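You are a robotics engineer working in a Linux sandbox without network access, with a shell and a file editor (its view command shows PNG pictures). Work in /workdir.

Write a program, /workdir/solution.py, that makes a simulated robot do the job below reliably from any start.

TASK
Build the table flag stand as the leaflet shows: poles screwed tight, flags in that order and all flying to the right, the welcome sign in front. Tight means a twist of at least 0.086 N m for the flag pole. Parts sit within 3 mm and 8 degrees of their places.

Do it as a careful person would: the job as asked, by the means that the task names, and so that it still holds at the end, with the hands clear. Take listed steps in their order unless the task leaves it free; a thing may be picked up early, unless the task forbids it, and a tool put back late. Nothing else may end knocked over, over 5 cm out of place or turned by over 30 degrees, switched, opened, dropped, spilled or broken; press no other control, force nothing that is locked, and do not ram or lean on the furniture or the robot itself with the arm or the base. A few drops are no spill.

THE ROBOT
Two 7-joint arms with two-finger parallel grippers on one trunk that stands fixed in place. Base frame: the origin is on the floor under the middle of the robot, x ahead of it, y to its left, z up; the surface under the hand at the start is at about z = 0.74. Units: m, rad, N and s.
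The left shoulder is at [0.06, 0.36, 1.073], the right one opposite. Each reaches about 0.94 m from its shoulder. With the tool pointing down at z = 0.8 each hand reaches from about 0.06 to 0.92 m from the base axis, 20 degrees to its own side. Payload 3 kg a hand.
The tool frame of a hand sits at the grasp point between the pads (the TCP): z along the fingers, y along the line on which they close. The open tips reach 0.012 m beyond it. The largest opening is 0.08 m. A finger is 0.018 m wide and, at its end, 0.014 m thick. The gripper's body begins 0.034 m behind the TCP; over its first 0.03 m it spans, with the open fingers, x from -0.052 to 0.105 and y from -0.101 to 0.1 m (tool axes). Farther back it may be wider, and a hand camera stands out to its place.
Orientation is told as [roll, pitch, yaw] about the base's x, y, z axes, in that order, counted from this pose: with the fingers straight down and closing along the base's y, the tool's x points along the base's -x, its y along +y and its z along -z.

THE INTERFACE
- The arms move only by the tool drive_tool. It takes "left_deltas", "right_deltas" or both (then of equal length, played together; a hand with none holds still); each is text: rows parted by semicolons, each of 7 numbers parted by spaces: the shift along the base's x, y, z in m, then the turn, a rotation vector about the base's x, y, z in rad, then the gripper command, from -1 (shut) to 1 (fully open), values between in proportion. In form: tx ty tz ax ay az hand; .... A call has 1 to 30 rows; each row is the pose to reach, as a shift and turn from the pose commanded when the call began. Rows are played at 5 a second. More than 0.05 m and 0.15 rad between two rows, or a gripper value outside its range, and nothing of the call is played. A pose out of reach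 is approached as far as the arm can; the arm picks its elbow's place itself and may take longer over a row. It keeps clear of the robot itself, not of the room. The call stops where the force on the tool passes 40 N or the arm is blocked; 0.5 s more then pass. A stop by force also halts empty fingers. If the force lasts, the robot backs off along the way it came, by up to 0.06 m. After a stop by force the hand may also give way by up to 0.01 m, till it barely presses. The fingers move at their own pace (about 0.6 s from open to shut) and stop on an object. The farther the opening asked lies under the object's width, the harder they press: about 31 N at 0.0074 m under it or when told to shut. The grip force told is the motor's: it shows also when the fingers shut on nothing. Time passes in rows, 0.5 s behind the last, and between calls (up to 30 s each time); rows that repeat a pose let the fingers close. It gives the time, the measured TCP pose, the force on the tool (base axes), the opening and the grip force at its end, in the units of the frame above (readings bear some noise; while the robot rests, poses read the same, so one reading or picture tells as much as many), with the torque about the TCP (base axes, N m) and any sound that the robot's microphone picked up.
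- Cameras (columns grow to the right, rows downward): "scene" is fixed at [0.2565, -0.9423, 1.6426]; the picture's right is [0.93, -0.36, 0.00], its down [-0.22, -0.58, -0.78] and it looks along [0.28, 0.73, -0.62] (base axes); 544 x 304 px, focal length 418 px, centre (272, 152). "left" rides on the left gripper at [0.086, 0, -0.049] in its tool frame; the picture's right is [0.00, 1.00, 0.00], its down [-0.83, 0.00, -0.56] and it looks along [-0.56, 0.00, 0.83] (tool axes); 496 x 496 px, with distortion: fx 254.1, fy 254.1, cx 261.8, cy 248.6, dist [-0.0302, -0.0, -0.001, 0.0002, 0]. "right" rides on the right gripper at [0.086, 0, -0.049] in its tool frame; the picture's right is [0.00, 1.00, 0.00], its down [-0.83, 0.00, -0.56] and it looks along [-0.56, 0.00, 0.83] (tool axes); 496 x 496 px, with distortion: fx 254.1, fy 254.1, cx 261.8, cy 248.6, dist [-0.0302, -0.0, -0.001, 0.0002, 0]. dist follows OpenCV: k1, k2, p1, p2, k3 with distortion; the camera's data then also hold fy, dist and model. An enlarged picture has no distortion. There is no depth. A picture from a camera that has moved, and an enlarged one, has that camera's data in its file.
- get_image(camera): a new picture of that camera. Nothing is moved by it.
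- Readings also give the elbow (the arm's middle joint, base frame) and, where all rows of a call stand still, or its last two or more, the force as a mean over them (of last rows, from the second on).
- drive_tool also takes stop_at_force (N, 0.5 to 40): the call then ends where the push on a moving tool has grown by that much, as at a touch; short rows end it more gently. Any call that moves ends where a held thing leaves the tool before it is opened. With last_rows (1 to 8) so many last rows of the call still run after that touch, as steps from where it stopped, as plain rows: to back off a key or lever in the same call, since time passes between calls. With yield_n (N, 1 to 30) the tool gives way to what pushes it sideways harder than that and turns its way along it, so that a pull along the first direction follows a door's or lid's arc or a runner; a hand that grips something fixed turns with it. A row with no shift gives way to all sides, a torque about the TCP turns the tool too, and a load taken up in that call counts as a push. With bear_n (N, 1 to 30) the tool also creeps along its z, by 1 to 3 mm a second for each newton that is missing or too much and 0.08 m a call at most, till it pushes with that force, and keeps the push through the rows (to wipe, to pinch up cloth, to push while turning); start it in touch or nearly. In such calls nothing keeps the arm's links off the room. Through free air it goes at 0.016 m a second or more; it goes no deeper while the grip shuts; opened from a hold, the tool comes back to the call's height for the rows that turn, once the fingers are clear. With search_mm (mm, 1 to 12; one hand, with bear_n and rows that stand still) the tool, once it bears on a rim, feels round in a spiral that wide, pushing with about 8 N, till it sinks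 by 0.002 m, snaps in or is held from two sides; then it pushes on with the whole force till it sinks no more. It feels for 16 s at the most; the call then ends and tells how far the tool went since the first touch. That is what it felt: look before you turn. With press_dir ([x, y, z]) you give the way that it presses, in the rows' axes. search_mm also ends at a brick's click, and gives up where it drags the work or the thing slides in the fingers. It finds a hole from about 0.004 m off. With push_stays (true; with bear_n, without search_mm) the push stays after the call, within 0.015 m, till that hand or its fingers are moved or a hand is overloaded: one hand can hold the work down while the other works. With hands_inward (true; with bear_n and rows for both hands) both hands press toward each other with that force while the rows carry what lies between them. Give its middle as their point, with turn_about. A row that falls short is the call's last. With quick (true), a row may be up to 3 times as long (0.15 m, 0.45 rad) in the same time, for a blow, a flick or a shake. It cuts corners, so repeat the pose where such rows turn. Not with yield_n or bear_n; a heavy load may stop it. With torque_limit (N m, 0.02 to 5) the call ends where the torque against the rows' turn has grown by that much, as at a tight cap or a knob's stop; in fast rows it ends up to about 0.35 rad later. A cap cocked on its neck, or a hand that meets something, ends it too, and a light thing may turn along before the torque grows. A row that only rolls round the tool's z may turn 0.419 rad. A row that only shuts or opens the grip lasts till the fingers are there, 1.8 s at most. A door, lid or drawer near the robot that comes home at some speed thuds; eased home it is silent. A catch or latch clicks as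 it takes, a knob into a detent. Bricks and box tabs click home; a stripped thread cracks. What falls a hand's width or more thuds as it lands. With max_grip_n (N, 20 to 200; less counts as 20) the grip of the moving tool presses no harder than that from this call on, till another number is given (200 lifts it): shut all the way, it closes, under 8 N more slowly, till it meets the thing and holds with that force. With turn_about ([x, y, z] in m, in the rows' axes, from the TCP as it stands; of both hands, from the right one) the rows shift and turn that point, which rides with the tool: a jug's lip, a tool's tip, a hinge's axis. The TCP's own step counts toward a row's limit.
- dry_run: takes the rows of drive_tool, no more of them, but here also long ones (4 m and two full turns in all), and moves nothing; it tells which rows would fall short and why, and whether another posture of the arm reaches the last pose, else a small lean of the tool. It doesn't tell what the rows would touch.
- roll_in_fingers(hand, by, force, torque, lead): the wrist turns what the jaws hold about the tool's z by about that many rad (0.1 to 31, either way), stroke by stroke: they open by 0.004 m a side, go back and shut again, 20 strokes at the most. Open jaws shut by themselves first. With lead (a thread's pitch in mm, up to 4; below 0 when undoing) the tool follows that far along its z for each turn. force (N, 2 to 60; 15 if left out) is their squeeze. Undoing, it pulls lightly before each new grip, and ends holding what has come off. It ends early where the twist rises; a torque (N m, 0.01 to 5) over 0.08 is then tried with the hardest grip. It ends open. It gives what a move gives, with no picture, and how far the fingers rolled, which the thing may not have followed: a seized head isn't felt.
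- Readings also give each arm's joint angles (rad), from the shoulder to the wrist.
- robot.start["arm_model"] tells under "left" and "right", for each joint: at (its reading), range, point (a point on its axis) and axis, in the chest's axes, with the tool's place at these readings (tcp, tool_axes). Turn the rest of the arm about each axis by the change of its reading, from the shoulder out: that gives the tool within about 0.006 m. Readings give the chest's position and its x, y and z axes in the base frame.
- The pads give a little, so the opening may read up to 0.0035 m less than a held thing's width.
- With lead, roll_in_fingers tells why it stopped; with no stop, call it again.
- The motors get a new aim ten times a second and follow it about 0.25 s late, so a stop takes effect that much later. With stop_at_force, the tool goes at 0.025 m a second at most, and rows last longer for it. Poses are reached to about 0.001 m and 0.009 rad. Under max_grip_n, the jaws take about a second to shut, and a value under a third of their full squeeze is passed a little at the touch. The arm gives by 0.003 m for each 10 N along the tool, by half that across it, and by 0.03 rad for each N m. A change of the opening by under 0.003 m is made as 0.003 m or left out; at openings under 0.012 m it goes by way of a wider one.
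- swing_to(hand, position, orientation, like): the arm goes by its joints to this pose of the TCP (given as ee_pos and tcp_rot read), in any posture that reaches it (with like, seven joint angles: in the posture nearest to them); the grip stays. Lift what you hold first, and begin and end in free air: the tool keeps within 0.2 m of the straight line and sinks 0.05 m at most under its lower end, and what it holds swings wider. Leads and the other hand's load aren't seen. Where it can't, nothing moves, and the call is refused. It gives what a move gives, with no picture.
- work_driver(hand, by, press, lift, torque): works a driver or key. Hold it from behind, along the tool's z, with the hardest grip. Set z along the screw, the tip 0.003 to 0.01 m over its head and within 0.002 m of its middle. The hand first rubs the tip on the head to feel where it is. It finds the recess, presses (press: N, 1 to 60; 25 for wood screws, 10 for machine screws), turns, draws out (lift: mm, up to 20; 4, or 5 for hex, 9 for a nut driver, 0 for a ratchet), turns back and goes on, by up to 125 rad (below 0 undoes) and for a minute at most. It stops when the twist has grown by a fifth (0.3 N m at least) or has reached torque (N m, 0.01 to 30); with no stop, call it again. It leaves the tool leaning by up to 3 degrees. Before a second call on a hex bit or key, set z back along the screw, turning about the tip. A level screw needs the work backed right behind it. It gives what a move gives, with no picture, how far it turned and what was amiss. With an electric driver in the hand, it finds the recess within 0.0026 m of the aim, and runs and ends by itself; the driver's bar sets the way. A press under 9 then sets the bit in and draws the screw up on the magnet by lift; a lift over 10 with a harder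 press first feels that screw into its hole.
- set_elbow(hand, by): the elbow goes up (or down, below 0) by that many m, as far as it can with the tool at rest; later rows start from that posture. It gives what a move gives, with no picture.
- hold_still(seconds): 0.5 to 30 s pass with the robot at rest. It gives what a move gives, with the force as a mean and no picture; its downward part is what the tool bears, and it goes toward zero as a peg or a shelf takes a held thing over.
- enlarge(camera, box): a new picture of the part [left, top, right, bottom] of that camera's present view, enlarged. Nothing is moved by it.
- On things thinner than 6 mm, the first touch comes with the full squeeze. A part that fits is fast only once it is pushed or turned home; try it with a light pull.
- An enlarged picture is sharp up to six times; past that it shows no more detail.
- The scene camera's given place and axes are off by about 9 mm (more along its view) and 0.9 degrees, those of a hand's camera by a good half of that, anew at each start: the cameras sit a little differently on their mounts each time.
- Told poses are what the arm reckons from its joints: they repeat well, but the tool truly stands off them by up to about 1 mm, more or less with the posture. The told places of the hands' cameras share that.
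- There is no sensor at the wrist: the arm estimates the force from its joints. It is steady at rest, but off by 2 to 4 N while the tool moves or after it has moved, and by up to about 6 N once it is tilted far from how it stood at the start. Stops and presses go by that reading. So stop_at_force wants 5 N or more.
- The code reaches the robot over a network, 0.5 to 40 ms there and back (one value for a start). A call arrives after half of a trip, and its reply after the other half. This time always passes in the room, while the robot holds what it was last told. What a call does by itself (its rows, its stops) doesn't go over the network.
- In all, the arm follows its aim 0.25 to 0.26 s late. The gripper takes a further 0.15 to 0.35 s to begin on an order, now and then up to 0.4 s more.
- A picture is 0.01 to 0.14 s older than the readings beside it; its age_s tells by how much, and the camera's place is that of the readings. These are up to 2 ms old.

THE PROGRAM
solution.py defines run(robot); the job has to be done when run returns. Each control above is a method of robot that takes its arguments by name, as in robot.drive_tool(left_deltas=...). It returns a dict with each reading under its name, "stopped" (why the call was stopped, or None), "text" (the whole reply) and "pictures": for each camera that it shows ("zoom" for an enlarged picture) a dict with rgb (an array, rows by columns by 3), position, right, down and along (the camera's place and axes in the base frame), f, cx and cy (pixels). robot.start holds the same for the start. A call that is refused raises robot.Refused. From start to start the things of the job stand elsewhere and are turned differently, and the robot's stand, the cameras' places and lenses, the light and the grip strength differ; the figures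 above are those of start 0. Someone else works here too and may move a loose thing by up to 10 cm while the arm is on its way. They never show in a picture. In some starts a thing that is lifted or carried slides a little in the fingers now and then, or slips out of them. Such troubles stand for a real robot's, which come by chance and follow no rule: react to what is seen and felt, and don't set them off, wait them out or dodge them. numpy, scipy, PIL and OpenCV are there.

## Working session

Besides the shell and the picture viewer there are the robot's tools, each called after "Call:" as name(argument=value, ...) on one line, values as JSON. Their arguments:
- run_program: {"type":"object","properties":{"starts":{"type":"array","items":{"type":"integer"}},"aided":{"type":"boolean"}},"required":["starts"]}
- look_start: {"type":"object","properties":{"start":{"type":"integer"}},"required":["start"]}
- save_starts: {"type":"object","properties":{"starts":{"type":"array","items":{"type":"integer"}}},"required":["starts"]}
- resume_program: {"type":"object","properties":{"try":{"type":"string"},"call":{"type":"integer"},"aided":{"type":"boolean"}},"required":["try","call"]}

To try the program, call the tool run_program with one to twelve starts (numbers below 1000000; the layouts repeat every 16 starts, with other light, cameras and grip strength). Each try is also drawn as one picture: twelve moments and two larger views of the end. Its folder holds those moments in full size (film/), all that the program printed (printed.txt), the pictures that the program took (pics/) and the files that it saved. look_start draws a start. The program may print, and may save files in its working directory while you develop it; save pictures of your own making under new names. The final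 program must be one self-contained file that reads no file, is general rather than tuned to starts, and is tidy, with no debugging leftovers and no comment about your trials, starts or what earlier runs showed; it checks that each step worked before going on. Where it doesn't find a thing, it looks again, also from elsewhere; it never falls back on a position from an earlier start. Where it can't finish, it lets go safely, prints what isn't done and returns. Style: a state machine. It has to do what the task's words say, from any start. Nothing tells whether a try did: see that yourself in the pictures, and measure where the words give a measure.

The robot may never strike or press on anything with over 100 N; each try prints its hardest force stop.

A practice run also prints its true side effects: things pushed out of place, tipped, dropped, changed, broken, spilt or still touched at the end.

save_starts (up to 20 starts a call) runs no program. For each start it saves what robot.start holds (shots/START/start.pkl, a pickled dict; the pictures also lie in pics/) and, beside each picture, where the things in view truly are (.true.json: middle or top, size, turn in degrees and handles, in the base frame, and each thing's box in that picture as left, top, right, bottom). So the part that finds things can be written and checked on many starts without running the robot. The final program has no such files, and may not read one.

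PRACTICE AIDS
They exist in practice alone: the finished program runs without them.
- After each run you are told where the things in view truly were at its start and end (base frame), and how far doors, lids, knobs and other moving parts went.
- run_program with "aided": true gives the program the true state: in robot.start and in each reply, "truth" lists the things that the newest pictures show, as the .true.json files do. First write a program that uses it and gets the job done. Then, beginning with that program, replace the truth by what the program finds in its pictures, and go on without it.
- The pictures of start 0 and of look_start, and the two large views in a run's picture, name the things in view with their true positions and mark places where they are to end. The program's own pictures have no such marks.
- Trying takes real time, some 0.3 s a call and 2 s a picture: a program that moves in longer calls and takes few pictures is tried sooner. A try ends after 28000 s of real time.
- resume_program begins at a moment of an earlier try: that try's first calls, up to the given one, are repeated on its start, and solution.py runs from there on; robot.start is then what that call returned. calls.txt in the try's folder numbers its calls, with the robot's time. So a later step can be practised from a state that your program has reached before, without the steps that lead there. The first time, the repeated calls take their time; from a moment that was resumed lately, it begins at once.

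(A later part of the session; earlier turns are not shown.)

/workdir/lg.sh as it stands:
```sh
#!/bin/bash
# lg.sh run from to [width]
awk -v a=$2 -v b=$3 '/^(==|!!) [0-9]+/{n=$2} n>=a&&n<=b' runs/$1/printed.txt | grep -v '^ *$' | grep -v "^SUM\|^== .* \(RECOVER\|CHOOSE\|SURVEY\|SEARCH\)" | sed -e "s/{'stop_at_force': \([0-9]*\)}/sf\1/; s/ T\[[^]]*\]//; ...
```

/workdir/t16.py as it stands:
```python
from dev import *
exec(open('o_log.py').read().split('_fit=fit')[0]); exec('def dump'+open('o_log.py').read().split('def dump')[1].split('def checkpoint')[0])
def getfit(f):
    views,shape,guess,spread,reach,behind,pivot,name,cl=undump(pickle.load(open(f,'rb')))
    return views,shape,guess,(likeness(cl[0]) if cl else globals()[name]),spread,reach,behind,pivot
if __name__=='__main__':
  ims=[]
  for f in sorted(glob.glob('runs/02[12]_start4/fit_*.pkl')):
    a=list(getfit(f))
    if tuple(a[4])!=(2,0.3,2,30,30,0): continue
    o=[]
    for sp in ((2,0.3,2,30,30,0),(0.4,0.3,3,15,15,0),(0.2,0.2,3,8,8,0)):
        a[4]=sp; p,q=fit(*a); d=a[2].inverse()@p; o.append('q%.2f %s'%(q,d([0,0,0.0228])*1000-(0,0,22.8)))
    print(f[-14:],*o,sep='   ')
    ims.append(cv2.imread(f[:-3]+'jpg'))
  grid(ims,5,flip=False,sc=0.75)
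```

```bash
cd /workdir; ./lg.sh 052_start80 200 300 170 | awk '/^  fit/{n++; if(n>2) next} !/^  fit/{n=0} {print}' | grep -v "   text" | head -40; echo ...; ./lg.sh 052_start80 700 860 170 | grep -v "   text\|^  fit" | head -30; ls runs/052_start80/ | grep "loc_\|survey" | tr '\n' ' '
```

```text
== 208 TAKE t352 w485 finial None left 0.6 [ 0.   0.  22.8] tilt 15  
  fit_212_28 q0.98 d[0.38 2.8  0.02] r[ 0. -0. -0.]
  #214 drive l n8 sf9 p[795.5, 73.1, 762.6] F[1.6, -2.6, 2.6] op31.9 g0  
  fit_217_29 q1.00 d[-0.21  0.23  0.58] r[7. 8. 0.]
== 217 PUT_DOWN t370 w504
  #218 drive l n22  p[632.4, -1.5, 856.6] F[1.0, -0.6, 1.0] op0.0 g27 stop11 held thing left the tool; 
!! 218 PUT_DOWN: the part has slipped out of the left hand ['put_down', 'travel', 'follow', 'play', 'call']
  fit_261_30 q0.75 d[0.15 0.06 0.84] r[15. -6.  0.]
  fit_261_31 q0.39 d[-0.23 -0.43  1.26] r[-9.  6. -0.]
  locate 261 finial [0.66 0.05 0.74] (array([0.66, 0.04, 0.75]), 85)
   B finial  None [0.655, 0.058, 0.748] 110 lean 85 
== 261 TAKE t429 w584 sign None right 2.0 [ 0.  0. 39.] tilt 0  
  #269 drive r n5 sf9 p[729.1, -103.6, 784.6] F[0.7, -0.5, 0.8] op13.9 g0  
== 271 PUT_DOWN t454 w605
  #274 drive r n11 sf8 p[441.2, -89.7, 783.1] F[0.3, -0.4, -1.1] op2.0 g34  
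  #275 drive r n6 sf8 p[441.4, -89.6, 778.8] F[0.0, -0.5, 2.7] op2.0 g34  
  #276 drive r n2 sf11 p[441.5, -89.5, 778.7] F[-1.0, -1.3, 7.0] op2.0 g34  
== 282 TAKE t474 w635 pole 3 left 0.3 [  0.   0. 169.] tilt 0  
  fit_288_34 q1.00 d[0.33 2.31 0.04] r[6. 5. 0.]
  #290 drive l n10 sf9 p[650.8, 403.7, 914.7] F[0.7, -0.2, 2.8] op26.1 g0  
  fit_293_35 q0.99 d[ 1.05 -0.99 -0.56] r[-6. -6.  0.]
== 293 FIT t499 w663
  fit_297_36 q0.97 d[-0.77  0.69  1.13] r[ 1.  2. -0.]
  fit_297_37 q0.98 d[ 0.17 -0.13 -0.  ] r[-0.  0. -0.]
  #302 drive l n8 sf7 p[605.6, -101.0, 951.7] F[0.1, -0.3, 1.2] op5.5 g34  
  #303 roll_ l n1 {'by': 31, 'force': 30, 'torque': 0.1, 'lead': 1.0} p[605.5, -100.7, 948.7] F[1.4, -0.6, 1.0] op12.5 g0  {'fingers rolled': 18.5, 'strokes': 7}
  #304 roll_ l n1 {'by': 31, 'force': 30, 'torque': 0.1, 'lead': 1.0} p[605.4, -100.7, 948.6] F[-0.1, -0.3, 0.1] op12.5 g0 the twist at the wrist rose to the torque asked
...
== 705 FIT t1715 w2448
  #716 drive l n8 sf7 p[591.9, 101.2, 978.9] F[-0.1, 2.2, 2.7] op14.8 g34  
  #717 drive l n10 {'bear_n': 20} p[592.5, 100.4, 972.7] F[-2.8, 1.3, 18.5] op14.8 g35  
== 720 CHECK t1738 w2477
check finial 1 0.3 0.0
!! 723 CHOOSE: no finial can be brought to its post []
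  locate 764 finial [0.66 0.05 0.74] (array([0.66, 0.04, 0.75]), 85)
   B finial  None [0.654, 0.058, 0.748] 110 lean 85 
!! 764 CHOOSE: no finial can be brought to its post []
  locate 804 finial [0.66 0.05 0.74] None
  locate 816 finial [0.64 0.1  0.74] (array([0.66, 0.04, 0.75]), 84)
   B finial  None [0.654, 0.058, 0.748] 110 lean 84 
!! 816 CHOOSE: no finial can be brought to its post []
  locate 856 finial [0.66 0.05 0.74] (array([0.66, 0.04, 0.75]), 85)
   B finial  None [0.654, 0.058, 0.748] 110 lean 85 
!! 856 CHOOSE: no finial can be brought to its post []
loc_1000.pkl loc_1040.pkl loc_1080.pkl loc_1120.pkl loc_1160.pkl loc_1200.pkl loc_1212.pkl loc_1224.pkl loc_1264.pkl loc_261.pkl loc_764.pkl loc_804.pkl loc_816.pkl loc_856.pkl loc_896.pkl loc_936.pkl loc_948.pkl loc_988.pkl survey_028.pkl survey_1026.pkl survey_1066.pkl survey_1106.pkl survey_1146.pkl survey_1186.pkl survey_1250.pkl survey_247.pkl survey_750.pkl survey_790.pkl survey_842.pkl survey_882.pkl survey_922.pkl survey_974.pkl 
```

View /workdir/runs/052_start80/film.png

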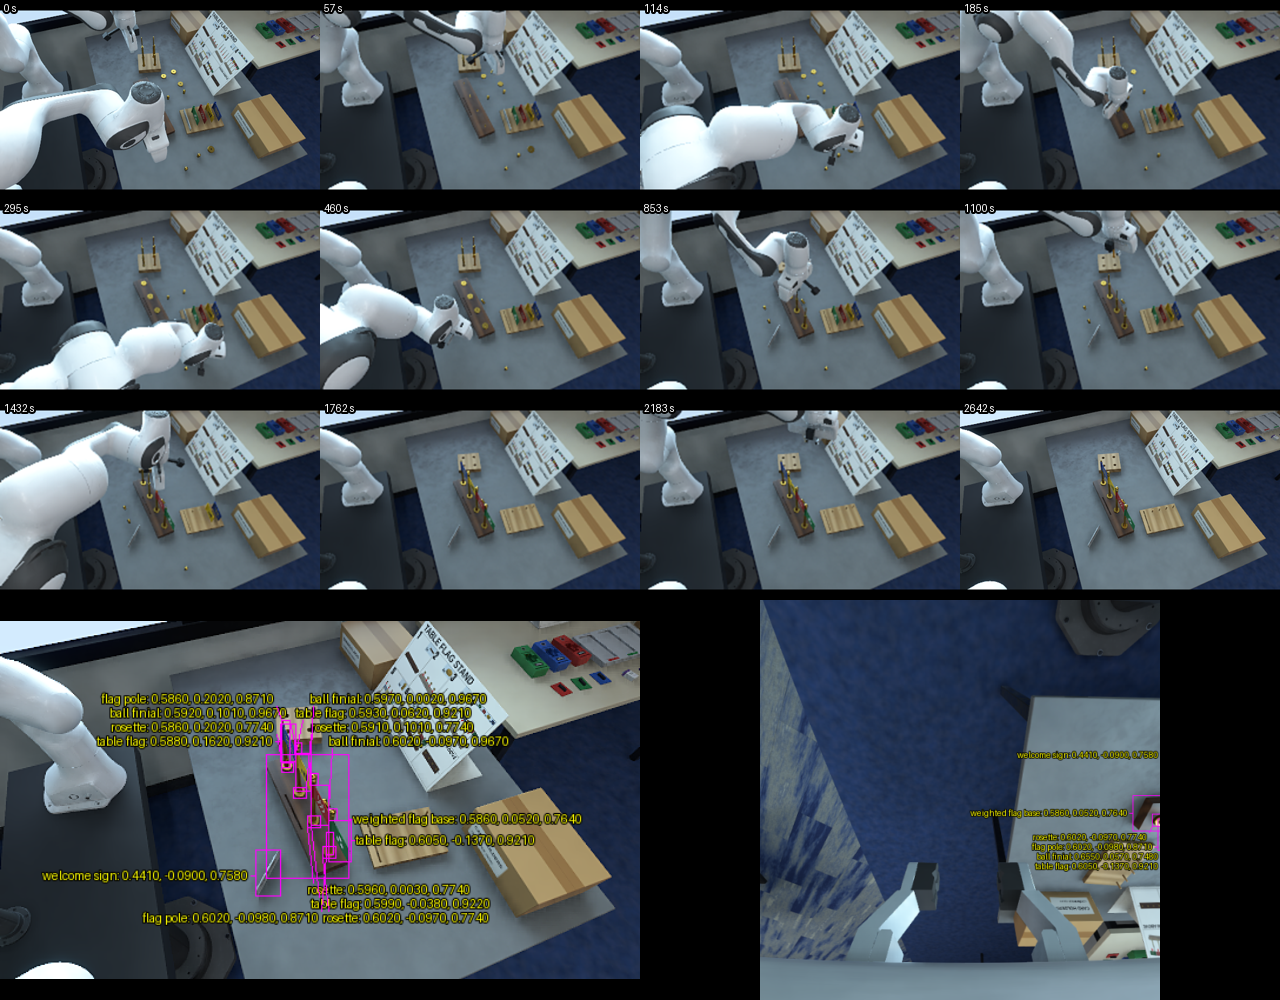

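```bash
cd /workdir && ls && wc -l src/*.py && cat t40.py && ls runs/052_start80 | head -50
```

```text
build.py
cal.pkl
dev.py
e1.py
e2.py
e3.py
e4.py
e5.py
ed.py
lg.sh
lib0.py
mk.py
mont.py
o_c.py
o_log.py
o_meas.py
o_r.py
o_x.py
o_y.py
o_z.py
pics
runs
shots
solution.py
src
src_bak1
src_bak2
src_bak3
src_bak4
src_bak5
src_bak6
src_bak7
start0
sub.py
t1.py
t10.py
t11.py
t12.py
t13.py
t14.py
t15.py
t16.py
t17.py
t18.py
t19.py
t2.py
t20.py
t21.py
t22.py
t23.py
t24.py
t25.py
t26.py
t27.py
t28.py
t29.py
t3.py
t30.py
t31.py
t32.py
t33.py
t34.py
t35.py
t36.py
t37.py
t38.py
t39.py
t4.py
t40.py
t5.py
t50.py
t51.py
t52.py
t53.py
t54.py
t55.py
t56.py
t57.py
t58.py
t59.py
t6.py
t60.py
t61.py
t62.py
t63.py
t64.py
t65.py
t66.py
t67.py
t68.py
t69.py
t7.py
t70.py
t71.py
t72.py
t73.py
t74.py
t75.py
t76.py
t77.py
t78.py
t8.py
t9.py
tr.py
v
vis0.py
   102 src/a_head.py
    59 src/b_shapes.py
   259 src/c_vision.py
   228 src/d_survey.py
   222 src/e_arm.py
    79 src/f_room.py
   168 src/g_scene.py
   182 src/g_search.py
   504 src/h_plan.py
   570 src/j_work.py
   357 src/k_job.py
  2730 total
from t16 import *
class R: start={}; Refused=KeyError
def job(f):
    j=undump(pickle.load(open(f,'rb')),R)
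    for t in j.scene.things: t.__dict__={**Thing('pole',None).__dict__,**t.__dict__}
    return j
def show(sc,arms,kinds=None,always=False):
    P=Planner(sc,arms)
    for t in sc.fallen():
        if kinds and t.kind not in kinds: continue
        t0=time.time(); p=P.rescue(t); t1=time.time()
        print(t.kind,t.colour or '',t.points.mean(0),'lean %.0f'%math.degrees(t.pose.lean),'cost %.1f %.1fs'%(p.cost,t1-t0),end=' ')
        if p.arm: g=t.pose.inverse()@p.grasp; print(p.arm.name,g.p*1000,g.R[:,2],'w%.0f'%(p.width*1000),'tilt %.0f'%math.degrees(p.grasp.lean),stands(g),end=' ')
        if p.cost>6 or always:
            d=P.push(t); print('| push %.1f %.1fs'%(d.cost,time.time()-t1),*((d.arm.name,d.grasp.p*1000,(d.end.p-d.grasp.p)*1000,'tilt %.0f'%math.degrees(d.grasp.lean)) if d.arm else ()),end='')
        print()
if __name__=='__main__':
    for f in ('040_start1/job_132','040_start5/job_131','040_start5/job_236','040_start7/job_231'):
        j=job('runs/%s.pkl'%f); print(f,end=' '); show(j.scene,j.arms)
    arms=[Arm(R,h) for h in HANDS]
    for s,sc in undump(pickle.load(open('v/fallen.pkl','rb'))):
        if s in(0,5,14): print(s); show(sc,arms,('flag','sign'))
calls.txt
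film
film.png
fit_080_0.jpg
fit_080_0.pkl
fit_086_1.jpg
fit_086_1.pkl
fit_088_2.jpg
fit_088_2.pkl
fit_088_3.jpg
fit_088_3.pkl
fit_098_4.jpg
fit_098_4.pkl
fit_1000_290.jpg
fit_1000_290.pkl
fit_1000_291.jpg
fit_1000_291.pkl
fit_1000_292.jpg
fit_1000_292.pkl
fit_1000_293.jpg
fit_1000_293.pkl
fit_1040_294.jpg
fit_1040_294.pkl
fit_1040_295.jpg
fit_1040_295.pkl
fit_1040_296.jpg
fit_1040_296.pkl
fit_1040_297.jpg
fit_1040_297.pkl
fit_104_5.jpg
fit_104_5.pkl
fit_1080_298.jpg
fit_1080_298.pkl
fit_1080_299.jpg
fit_1080_299.pkl
fit_1080_300.jpg
fit_1080_300.pkl
fit_1080_301.jpg
fit_1080_301.pkl
fit_110_6.jpg
fit_110_6.pkl
fit_1120_302.jpg
fit_1120_302.pkl
fit_1120_303.jpg
fit_1120_303.pkl
fit_1120_304.jpg
fit_1120_304.pkl
fit_1120_305.jpg
fit_1120_305.pkl
fit_112_7.jpg
```

```bash
cd /workdir && cat src/k_job.py
```

```text
# ------------------------------------------------------------------ the job

class State(enum.Enum):
    """The states of the job; each value names the method of Job that does the state's step."""
    SURVEY = "survey"
    LAY_OUT = "lay_out"
    CALIBRATE = "calibrate"
    SEARCH = "search"
    CHOOSE = "choose"
    SWING = "swing_flag"
    TAKE = "take_part"
    PICK_UP = "pick_part_up"
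    PUSH = "push_part"
    HAND_OVER = "hand_part_over"
    PUT_DOWN = "put_part_down"
    LAY_DOWN = "lay_part_down"
    FIT = "fit_part"
    TIGHTEN = "tighten"
    REVISIT = "revisit"
    CHECK = "check"
    MEND = "mend"
    RECOVER = "recover"
    FINISH = "finish"
    END = None


PATIENCE = 12       # so many setbacks in a row are borne
MOST_STEPS = 400

# How much too high (mm) a part may look on its seat.  What does not yield to mending is an error of the measurement.
SEAT_MARGINS = {"rosette": 2.5, "pole": 2.5, "flag": 4.0, "finial": 2.5, "sign": 6.0}


class Job(Worker):
    """The state machine.  Each state's method does its step and returns the next state."""

    def __init__(self, robot):
        super().__init__(robot)
        self.state = State.SURVEY
        self.views = []         # the pictures of the last survey
        self.plan = NO_PLAN
        self.laid_out = False   # whether the scene has been laid out with calibrated cameras
        self.setbacks = 0       # since a part was last found to sit as it should
        self.inspected = False  # whether the flags have been looked at again, after everything else

    def run(self):
        for count in itertools.count():
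            if self.state is State.END:
                return
            if self.setbacks > PATIENCE or count > MOST_STEPS:
                self.state = State.FINISH
            self.state = self.step()

    def step(self):
        try:
            return getattr(self, self.state.value)()
        except (Trouble, self.robot.Refused) as trouble:
            print(f"{self.state.name}: {trouble}")
            self.setbacks += 1
            return State.RECOVER

    # -------- the states

    def survey(self):
        self.photograph()
        if not self.laid_out:
            return State.LAY_OUT
        for fixture in self.scene.loose(*FIXTURES):
            if pose := self.masked_survey().moved(fixture):
                self.scene.move_fixture(fixture, pose)
        return State.CHOOSE if self.load else State.SEARCH

    def lay_out(self):
        self.find_fixtures()
        self.find_small_parts()
        self.find_clutter()
        self.laid_out = all(arm.camera.calibrated for arm in self.arms)
        return State.CHOOSE if self.laid_out else State.CALIBRATE

    def calibrate(self):
        for arm in self.arms:
            if not arm.camera.calibrated:
                self.calibrate_arm(arm)
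        return State.LAY_OUT

    def search(self):
        for part in self.scene.loose(*STEPS):
            if part.doubts:
                self.search_for(part)
        self.find_clutter()
        return State.CHOOSE

    def choose(self):
        """Picks the next thing to do, in the leaflet's order."""
        scene = self.scene
        if self.load:
            return self.choose_for_load()
        if scene.step is None:
            if self.inspected:
                return State.FINISH
            self.inspected = True
            for flag in scene.mounted("flag"):
                flag.done = False
        for part in scene.mounted(scene.step):
            if not part.done:
                self.plan = Plan(0.0, None, part)
                return State.REVISIT if part.kind != "pole" or part.spun > THREAD_TURN / 2 else State.MEND
        rescue = cheapest(map(self.planner.rescue, scene.fallen()), NO_PLAN)
        self.plan = rescue
        if rescue.cost > 3 * EASY:
            self.plan = self.choose_push(2)
        if self.plan.cost == math.inf:
            self.plan = self.choose_part(scene.step)
        if self.plan.cost == math.inf:
            self.plan = rescue if rescue.cost < math.inf else self.choose_push(6)
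        if self.plan.cost == math.inf:
            for part in scene.at_hand(scene.step):
                part.doubts = 1
            raise Trouble(f"no {scene.step} can be brought to its post")
        plan = self.plan
        return State.PUSH if plan.end else State.PICK_UP if plan.width else State.SWING if plan.swing else State.TAKE

    def choose_push(self, most):
        return cheapest((self.planner.push(part) for part in self.scene.fallen() if part.pushes < most), NO_PLAN)

    def choose_part(self, kind):
        scene, planner = self.scene, self.planner
        if kind == "pole" and not scene.mounted(kind) and (plan := planner.fetch(planner.hemmed_in())).cost < math.inf:
            return plan
        for post in scene.empty_posts(kind)[::-1]:
            plan = planner.next_move([part for part in scene.at_hand(kind) if post in scene.posts_for(part)], post)
            if plan.cost < math.inf:
                return plan
        return NO_PLAN

    def choose_for_load(self):
        if self.fumbles > 3:
            return State.LAY_DOWN
        if not stands(self.grip):
            return State.HAND_OVER
        return State.PUT_DOWN if self.plan.post is None or self.fumbles > 1 else State.FIT

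    def swing_flag(self):
        self.swing(self.plan.thing, self.plan.swing)
        return State.CHOOSE

    def take_part(self):
        self.take(self.plan.arm, self.plan.thing, self.plan.grasp)
        return State.PUT_DOWN if self.plan.post is None else State.FIT

    def pick_part_up(self):
        self.pick_up(self.plan.arm, self.plan.thing, self.plan.grasp, self.plan.width)
        return State.CHOOSE

    def push_part(self):
        self.push(self.plan.arm, self.plan.thing, self.plan.grasp, self.plan.end)
        return State.SURVEY

    def hand_part_over(self):
        self.hand_over()
        self.plan = Plan(0.0, self.holder, self.load, None, self.planner.post_for(self.holder, self.load, self.grip))
        return State.CHOOSE

    def put_part_down(self):
        self.put_down()
        return State.CHOOSE

    def lay_part_down(self):
        self.lay_down()
        return State.SURVEY

    def fit_part(self):
        post = self.plan.post
        if self.load.kind == "sign":
            self.slot_in(post)
        else:
            self.drive_home(self.thread_on(post), post)
        return State.CHECK

    def tighten(self):
        self.wrench(self.plan.thing)
        self.plan.thing.done, self.setbacks = True, 0
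        return State.CHOOSE

    def revisit(self):
        part = self.plan.thing
        arm, pose = self.planner.viewpoint(part)
        self.plan, arm.asked = self.plan._replace(arm=arm), WIDE[part.kind]
        self.travel(arm, pose)
        return State.CHECK

    def check(self):
        part = self.plan.thing
        high, turned = self.check_seat(self.plan.arm, part)
        if high > (SEAT_MARGINS[part.kind] + part.mends / 2) * MM or abs(turned) > math.radians(2.5 + part.mends):
            self.setbacks += 1
            return State.MEND
        if part.kind == "pole":
            return State.TIGHTEN
        part.done, self.setbacks = True, 0
        return State.CHOOSE

    def mend(self):
        part = self.plan.thing
        arm, grasp = self.planner.regrasp(part)
        self.plan, part.mends = Plan(0.0, arm, part, grasp, part.post), part.mends + 1
        self.reseat(arm, part, grasp)
        return State.CHECK

    def recover(self):
        """Gets clear of what went wrong, so that the table can be looked at anew."""
        if self.aim:
            arm, pose = self.aim
            arm.shunned.append(pose)
            self.aim = None
        if self.load:
            self.fumbles += 1
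            self.check_hold()
        for arm in sorted(self.arms, key=lambda it: it.loaded):
            self.back_off(arm)
        for part in self.scene.fallen():
            part.doubts += part is not self.load
        for part in self.scene.things:
            if part.kind in STEPS and not part.done and part.doubts > 1:
                part.post = None
        misplaced = any(thing.doubts and thing.post is not None for thing in self.scene.things)
        return State.CHOOSE if self.load and not misplaced else State.SURVEY

    def finish(self):
        """Lets go of whatever is held, takes the hands away and tells what is not done."""
        for action in [self.lay_down, self.let_down] + [functools.partial(self.park, arm) for arm in self.arms]:
            try:
                if self.load or action not in (self.lay_down, self.let_down):
                    action()
            except (Trouble, self.robot.Refused) as trouble:
                print(f"FINISH: {trouble}")
        undone = [f"{kind} ({count})" for kind in STEPS
                  if (count := len(self.scene.empty_posts(kind)) + sum(not part.done for part in self.scene.mounted(kind)))]
        print("Not done: " + ", ".join(undone) if undone else "The flag stand is built.")
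        return State.END

    # -------- finding things

    def photograph(self):
        """Takes pictures of the whole table; after a setback it takes them from other places."""
        shift = 0.04 * math.sin(2.0 * self.setbacks)
        self.views = []
        for arm, ys in zip(self.arms, ((0.40, 0.16), (-0.35, -0.08))):
            self.make_way(arm)
            views = []
            for x, y in ((0.42, ys[0]), (0.66, ys[0]), (0.66, ys[1]), (0.42, ys[1])):
                self.aloft(arm, x + shift, y - abs(shift))
                views.append(arm.picture([42, 0, 482, 440]))
                if arm is self.holder:
                    views[-1].carried = [self.load_pose(piece) for piece in self.load.shape]
            arm.camera.grey = table_tint(views)
            self.views += views

    def photograph_place(self, place, radius):
        """Takes enlarged pictures of a place from all round it."""
        arm = min(self.arms, key=lambda it: flat_distance(it.shoulder, place))
        self.make_way(arm)
        views = []
        for side in np.radians([-95, -35, 35, 95]):
            yaw = arm.azimuth(place) + side
            x, y, _ = place - 0.14 * yawed(yaw)[:, 0]
            self.aloft(arm, max(x, 0.3), min(y, self.scene.wall[0, 1] - 0.16), yaw)
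            views.append(arm.look(place, radius))
        return views

    def find_fixtures(self):
        """Lays out the scene from scratch: the base, the block with the poles, and the rack with the flags and the sign."""
        survey = Survey(self.views)
        base, (block, poles), flags = survey.base(), survey.block(), survey.flags()
        if base is None or block is None or len(poles) < len(POSTS) or len(flags) < len(POSTS):
            raise Trouble("the base, the poles and the flags are not all to be seen")
        things = [Thing("base", base), Thing("block", block), Thing("rack", flags["green"])]
        things += [Thing("stud", Pose(base(STUD_PLACES[post])), post=post) for post in POSTS]
        things += [Thing("pole", Pose(place)) for place in poles]
        things += [Thing("flag", pose, colour) for colour, pose in flags.items()]
        things += [Thing("peg", Pose(pose.p)) for pose in flags.values()]
        self.scene.things = things + [Thing("sign", flags["green"] @ Pose(SIGN_IN_RACK))]

    def known_pieces(self):
        """The pieces of the parts whose places are known."""
        return [piece for part in self.scene.things for piece in part.pieces
                if part.kind in STEPS + ("stud",) and part is not self.load and (part.done or not part.doubts)]

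    def masked_survey(self):
        """The survey, less the known parts, which could be taken for others."""
        survey = Survey(self.views)
        survey.hide(self.known_pieces())
        return survey

    def find_small_parts(self):
        """Adds the rosettes and the finials to the scene; those that don't show are left to a later search."""
        scene = self.scene
        for kind, places in zip(("rosette", "finial"), self.masked_survey().loose_parts(scene.loose(*FIXTURES))):
            scene.things += [Thing(kind, Pose(place)) for place in places]
            for _ in POSTS[len(places):]:
                scene.things.append(Thing(kind, Pose(at_height(scene.find("base").pose.p, TABLE))))
                scene.things[-1].doubts = 1

    def find_clutter(self):
        survey = self.masked_survey()
        self.scene.wall, self.scene.front = survey.wall(), np.clip(survey.front(), 0.30, 0.36)
        self.scene.clutter = survey.clutter([piece for thing in self.scene.things for piece in thing.pieces])

    def search_for(self, part):
        """Looks closely at the places where the survey shows a lost part's colour."""
        for place in sightings(self.masked_survey(), part, self.scene.clutter):
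            pose = locate(self.photograph_place(place, SEARCH_RADIUS[part.kind]), part, place, self.known_pieces())
            if pose:
                part.pose, part.doubts = pose, 0
                part.pose, part.post = self.scene.grounded(part), self.scene.post_under(part)
                return

    def calibration_poses(self, arm, place):
        """Free poses that look at a place, in groups that share the arm's posture."""
        middle, points = arm.twisted(place, np.zeros(3), 0.3 * math.sin(2.0 * self.setbacks)).yaw, self.scene.points()
        groups = [[Pose(at_height(place, TABLE + height), tool_frame(middle + yaw)) for yaw in yaws]
                  for height, yaws in ((0.28, (0, -1.5, 1.5)), (0.12, (1.5, 0, -1.5)))]
        for shift, roll in ((0.05, 0), (-0.05, 0), (0, 0.4), (0, -0.4)):
            groups.append([Pose(place, tool_frame(middle, 0, roll)) @ Pose([0, shift, -0.135])])
        return [[pose for pose in poses if effort(arm, [pose], Arm.OPEN, points) < math.inf] for poses in groups]

    def calibrate_arm(self, arm):
        """Finds the true place of an arm's camera by looking at one small part from many sides."""
        scene = self.scene

        def awkwardness(part):
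            poses = sum(self.calibration_poses(arm, part.pose.p), [])
            if len(poses) < FEWEST_SIGHTS:
                return math.inf
            return (effort(arm, poses, Arm.OPEN, scene.points()) + flat_distance(part.pose.p, (0.58, 0.12 * arm.side))
                    - 2 * len(poses) + 1.2 * (part.kind == "rosette"))      # a rosette's flank mirrors the table

        part = min(scene.at_hand("rosette", "finial"), key=awkwardness, default=None)
        if part is None or awkwardness(part) == math.inf:
            raise Trouble(f"the {arm.name} camera has nothing to be calibrated by")
        groups = self.calibration_poses(arm, part.pose.p)
        views = []
        for poses in groups:
            views.append([])
            for pose in poses:
                self.travel(arm, pose)
                views[-1].append(arm.look(part.pose.p + 0.01 * UP, 0.038))
        screens = [piece for other in scene.loose(*ROUND) if other is not part for piece in other.pieces]
        if not calibrate(arm.camera, views, part.shape, part.pose.p, screens):
            self.aim = arm, sum(groups, [])[0]
            raise Trouble(f"the pictures of the {arm.name} camera do not agree")


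def run(robot):
    Job(robot).run()
```

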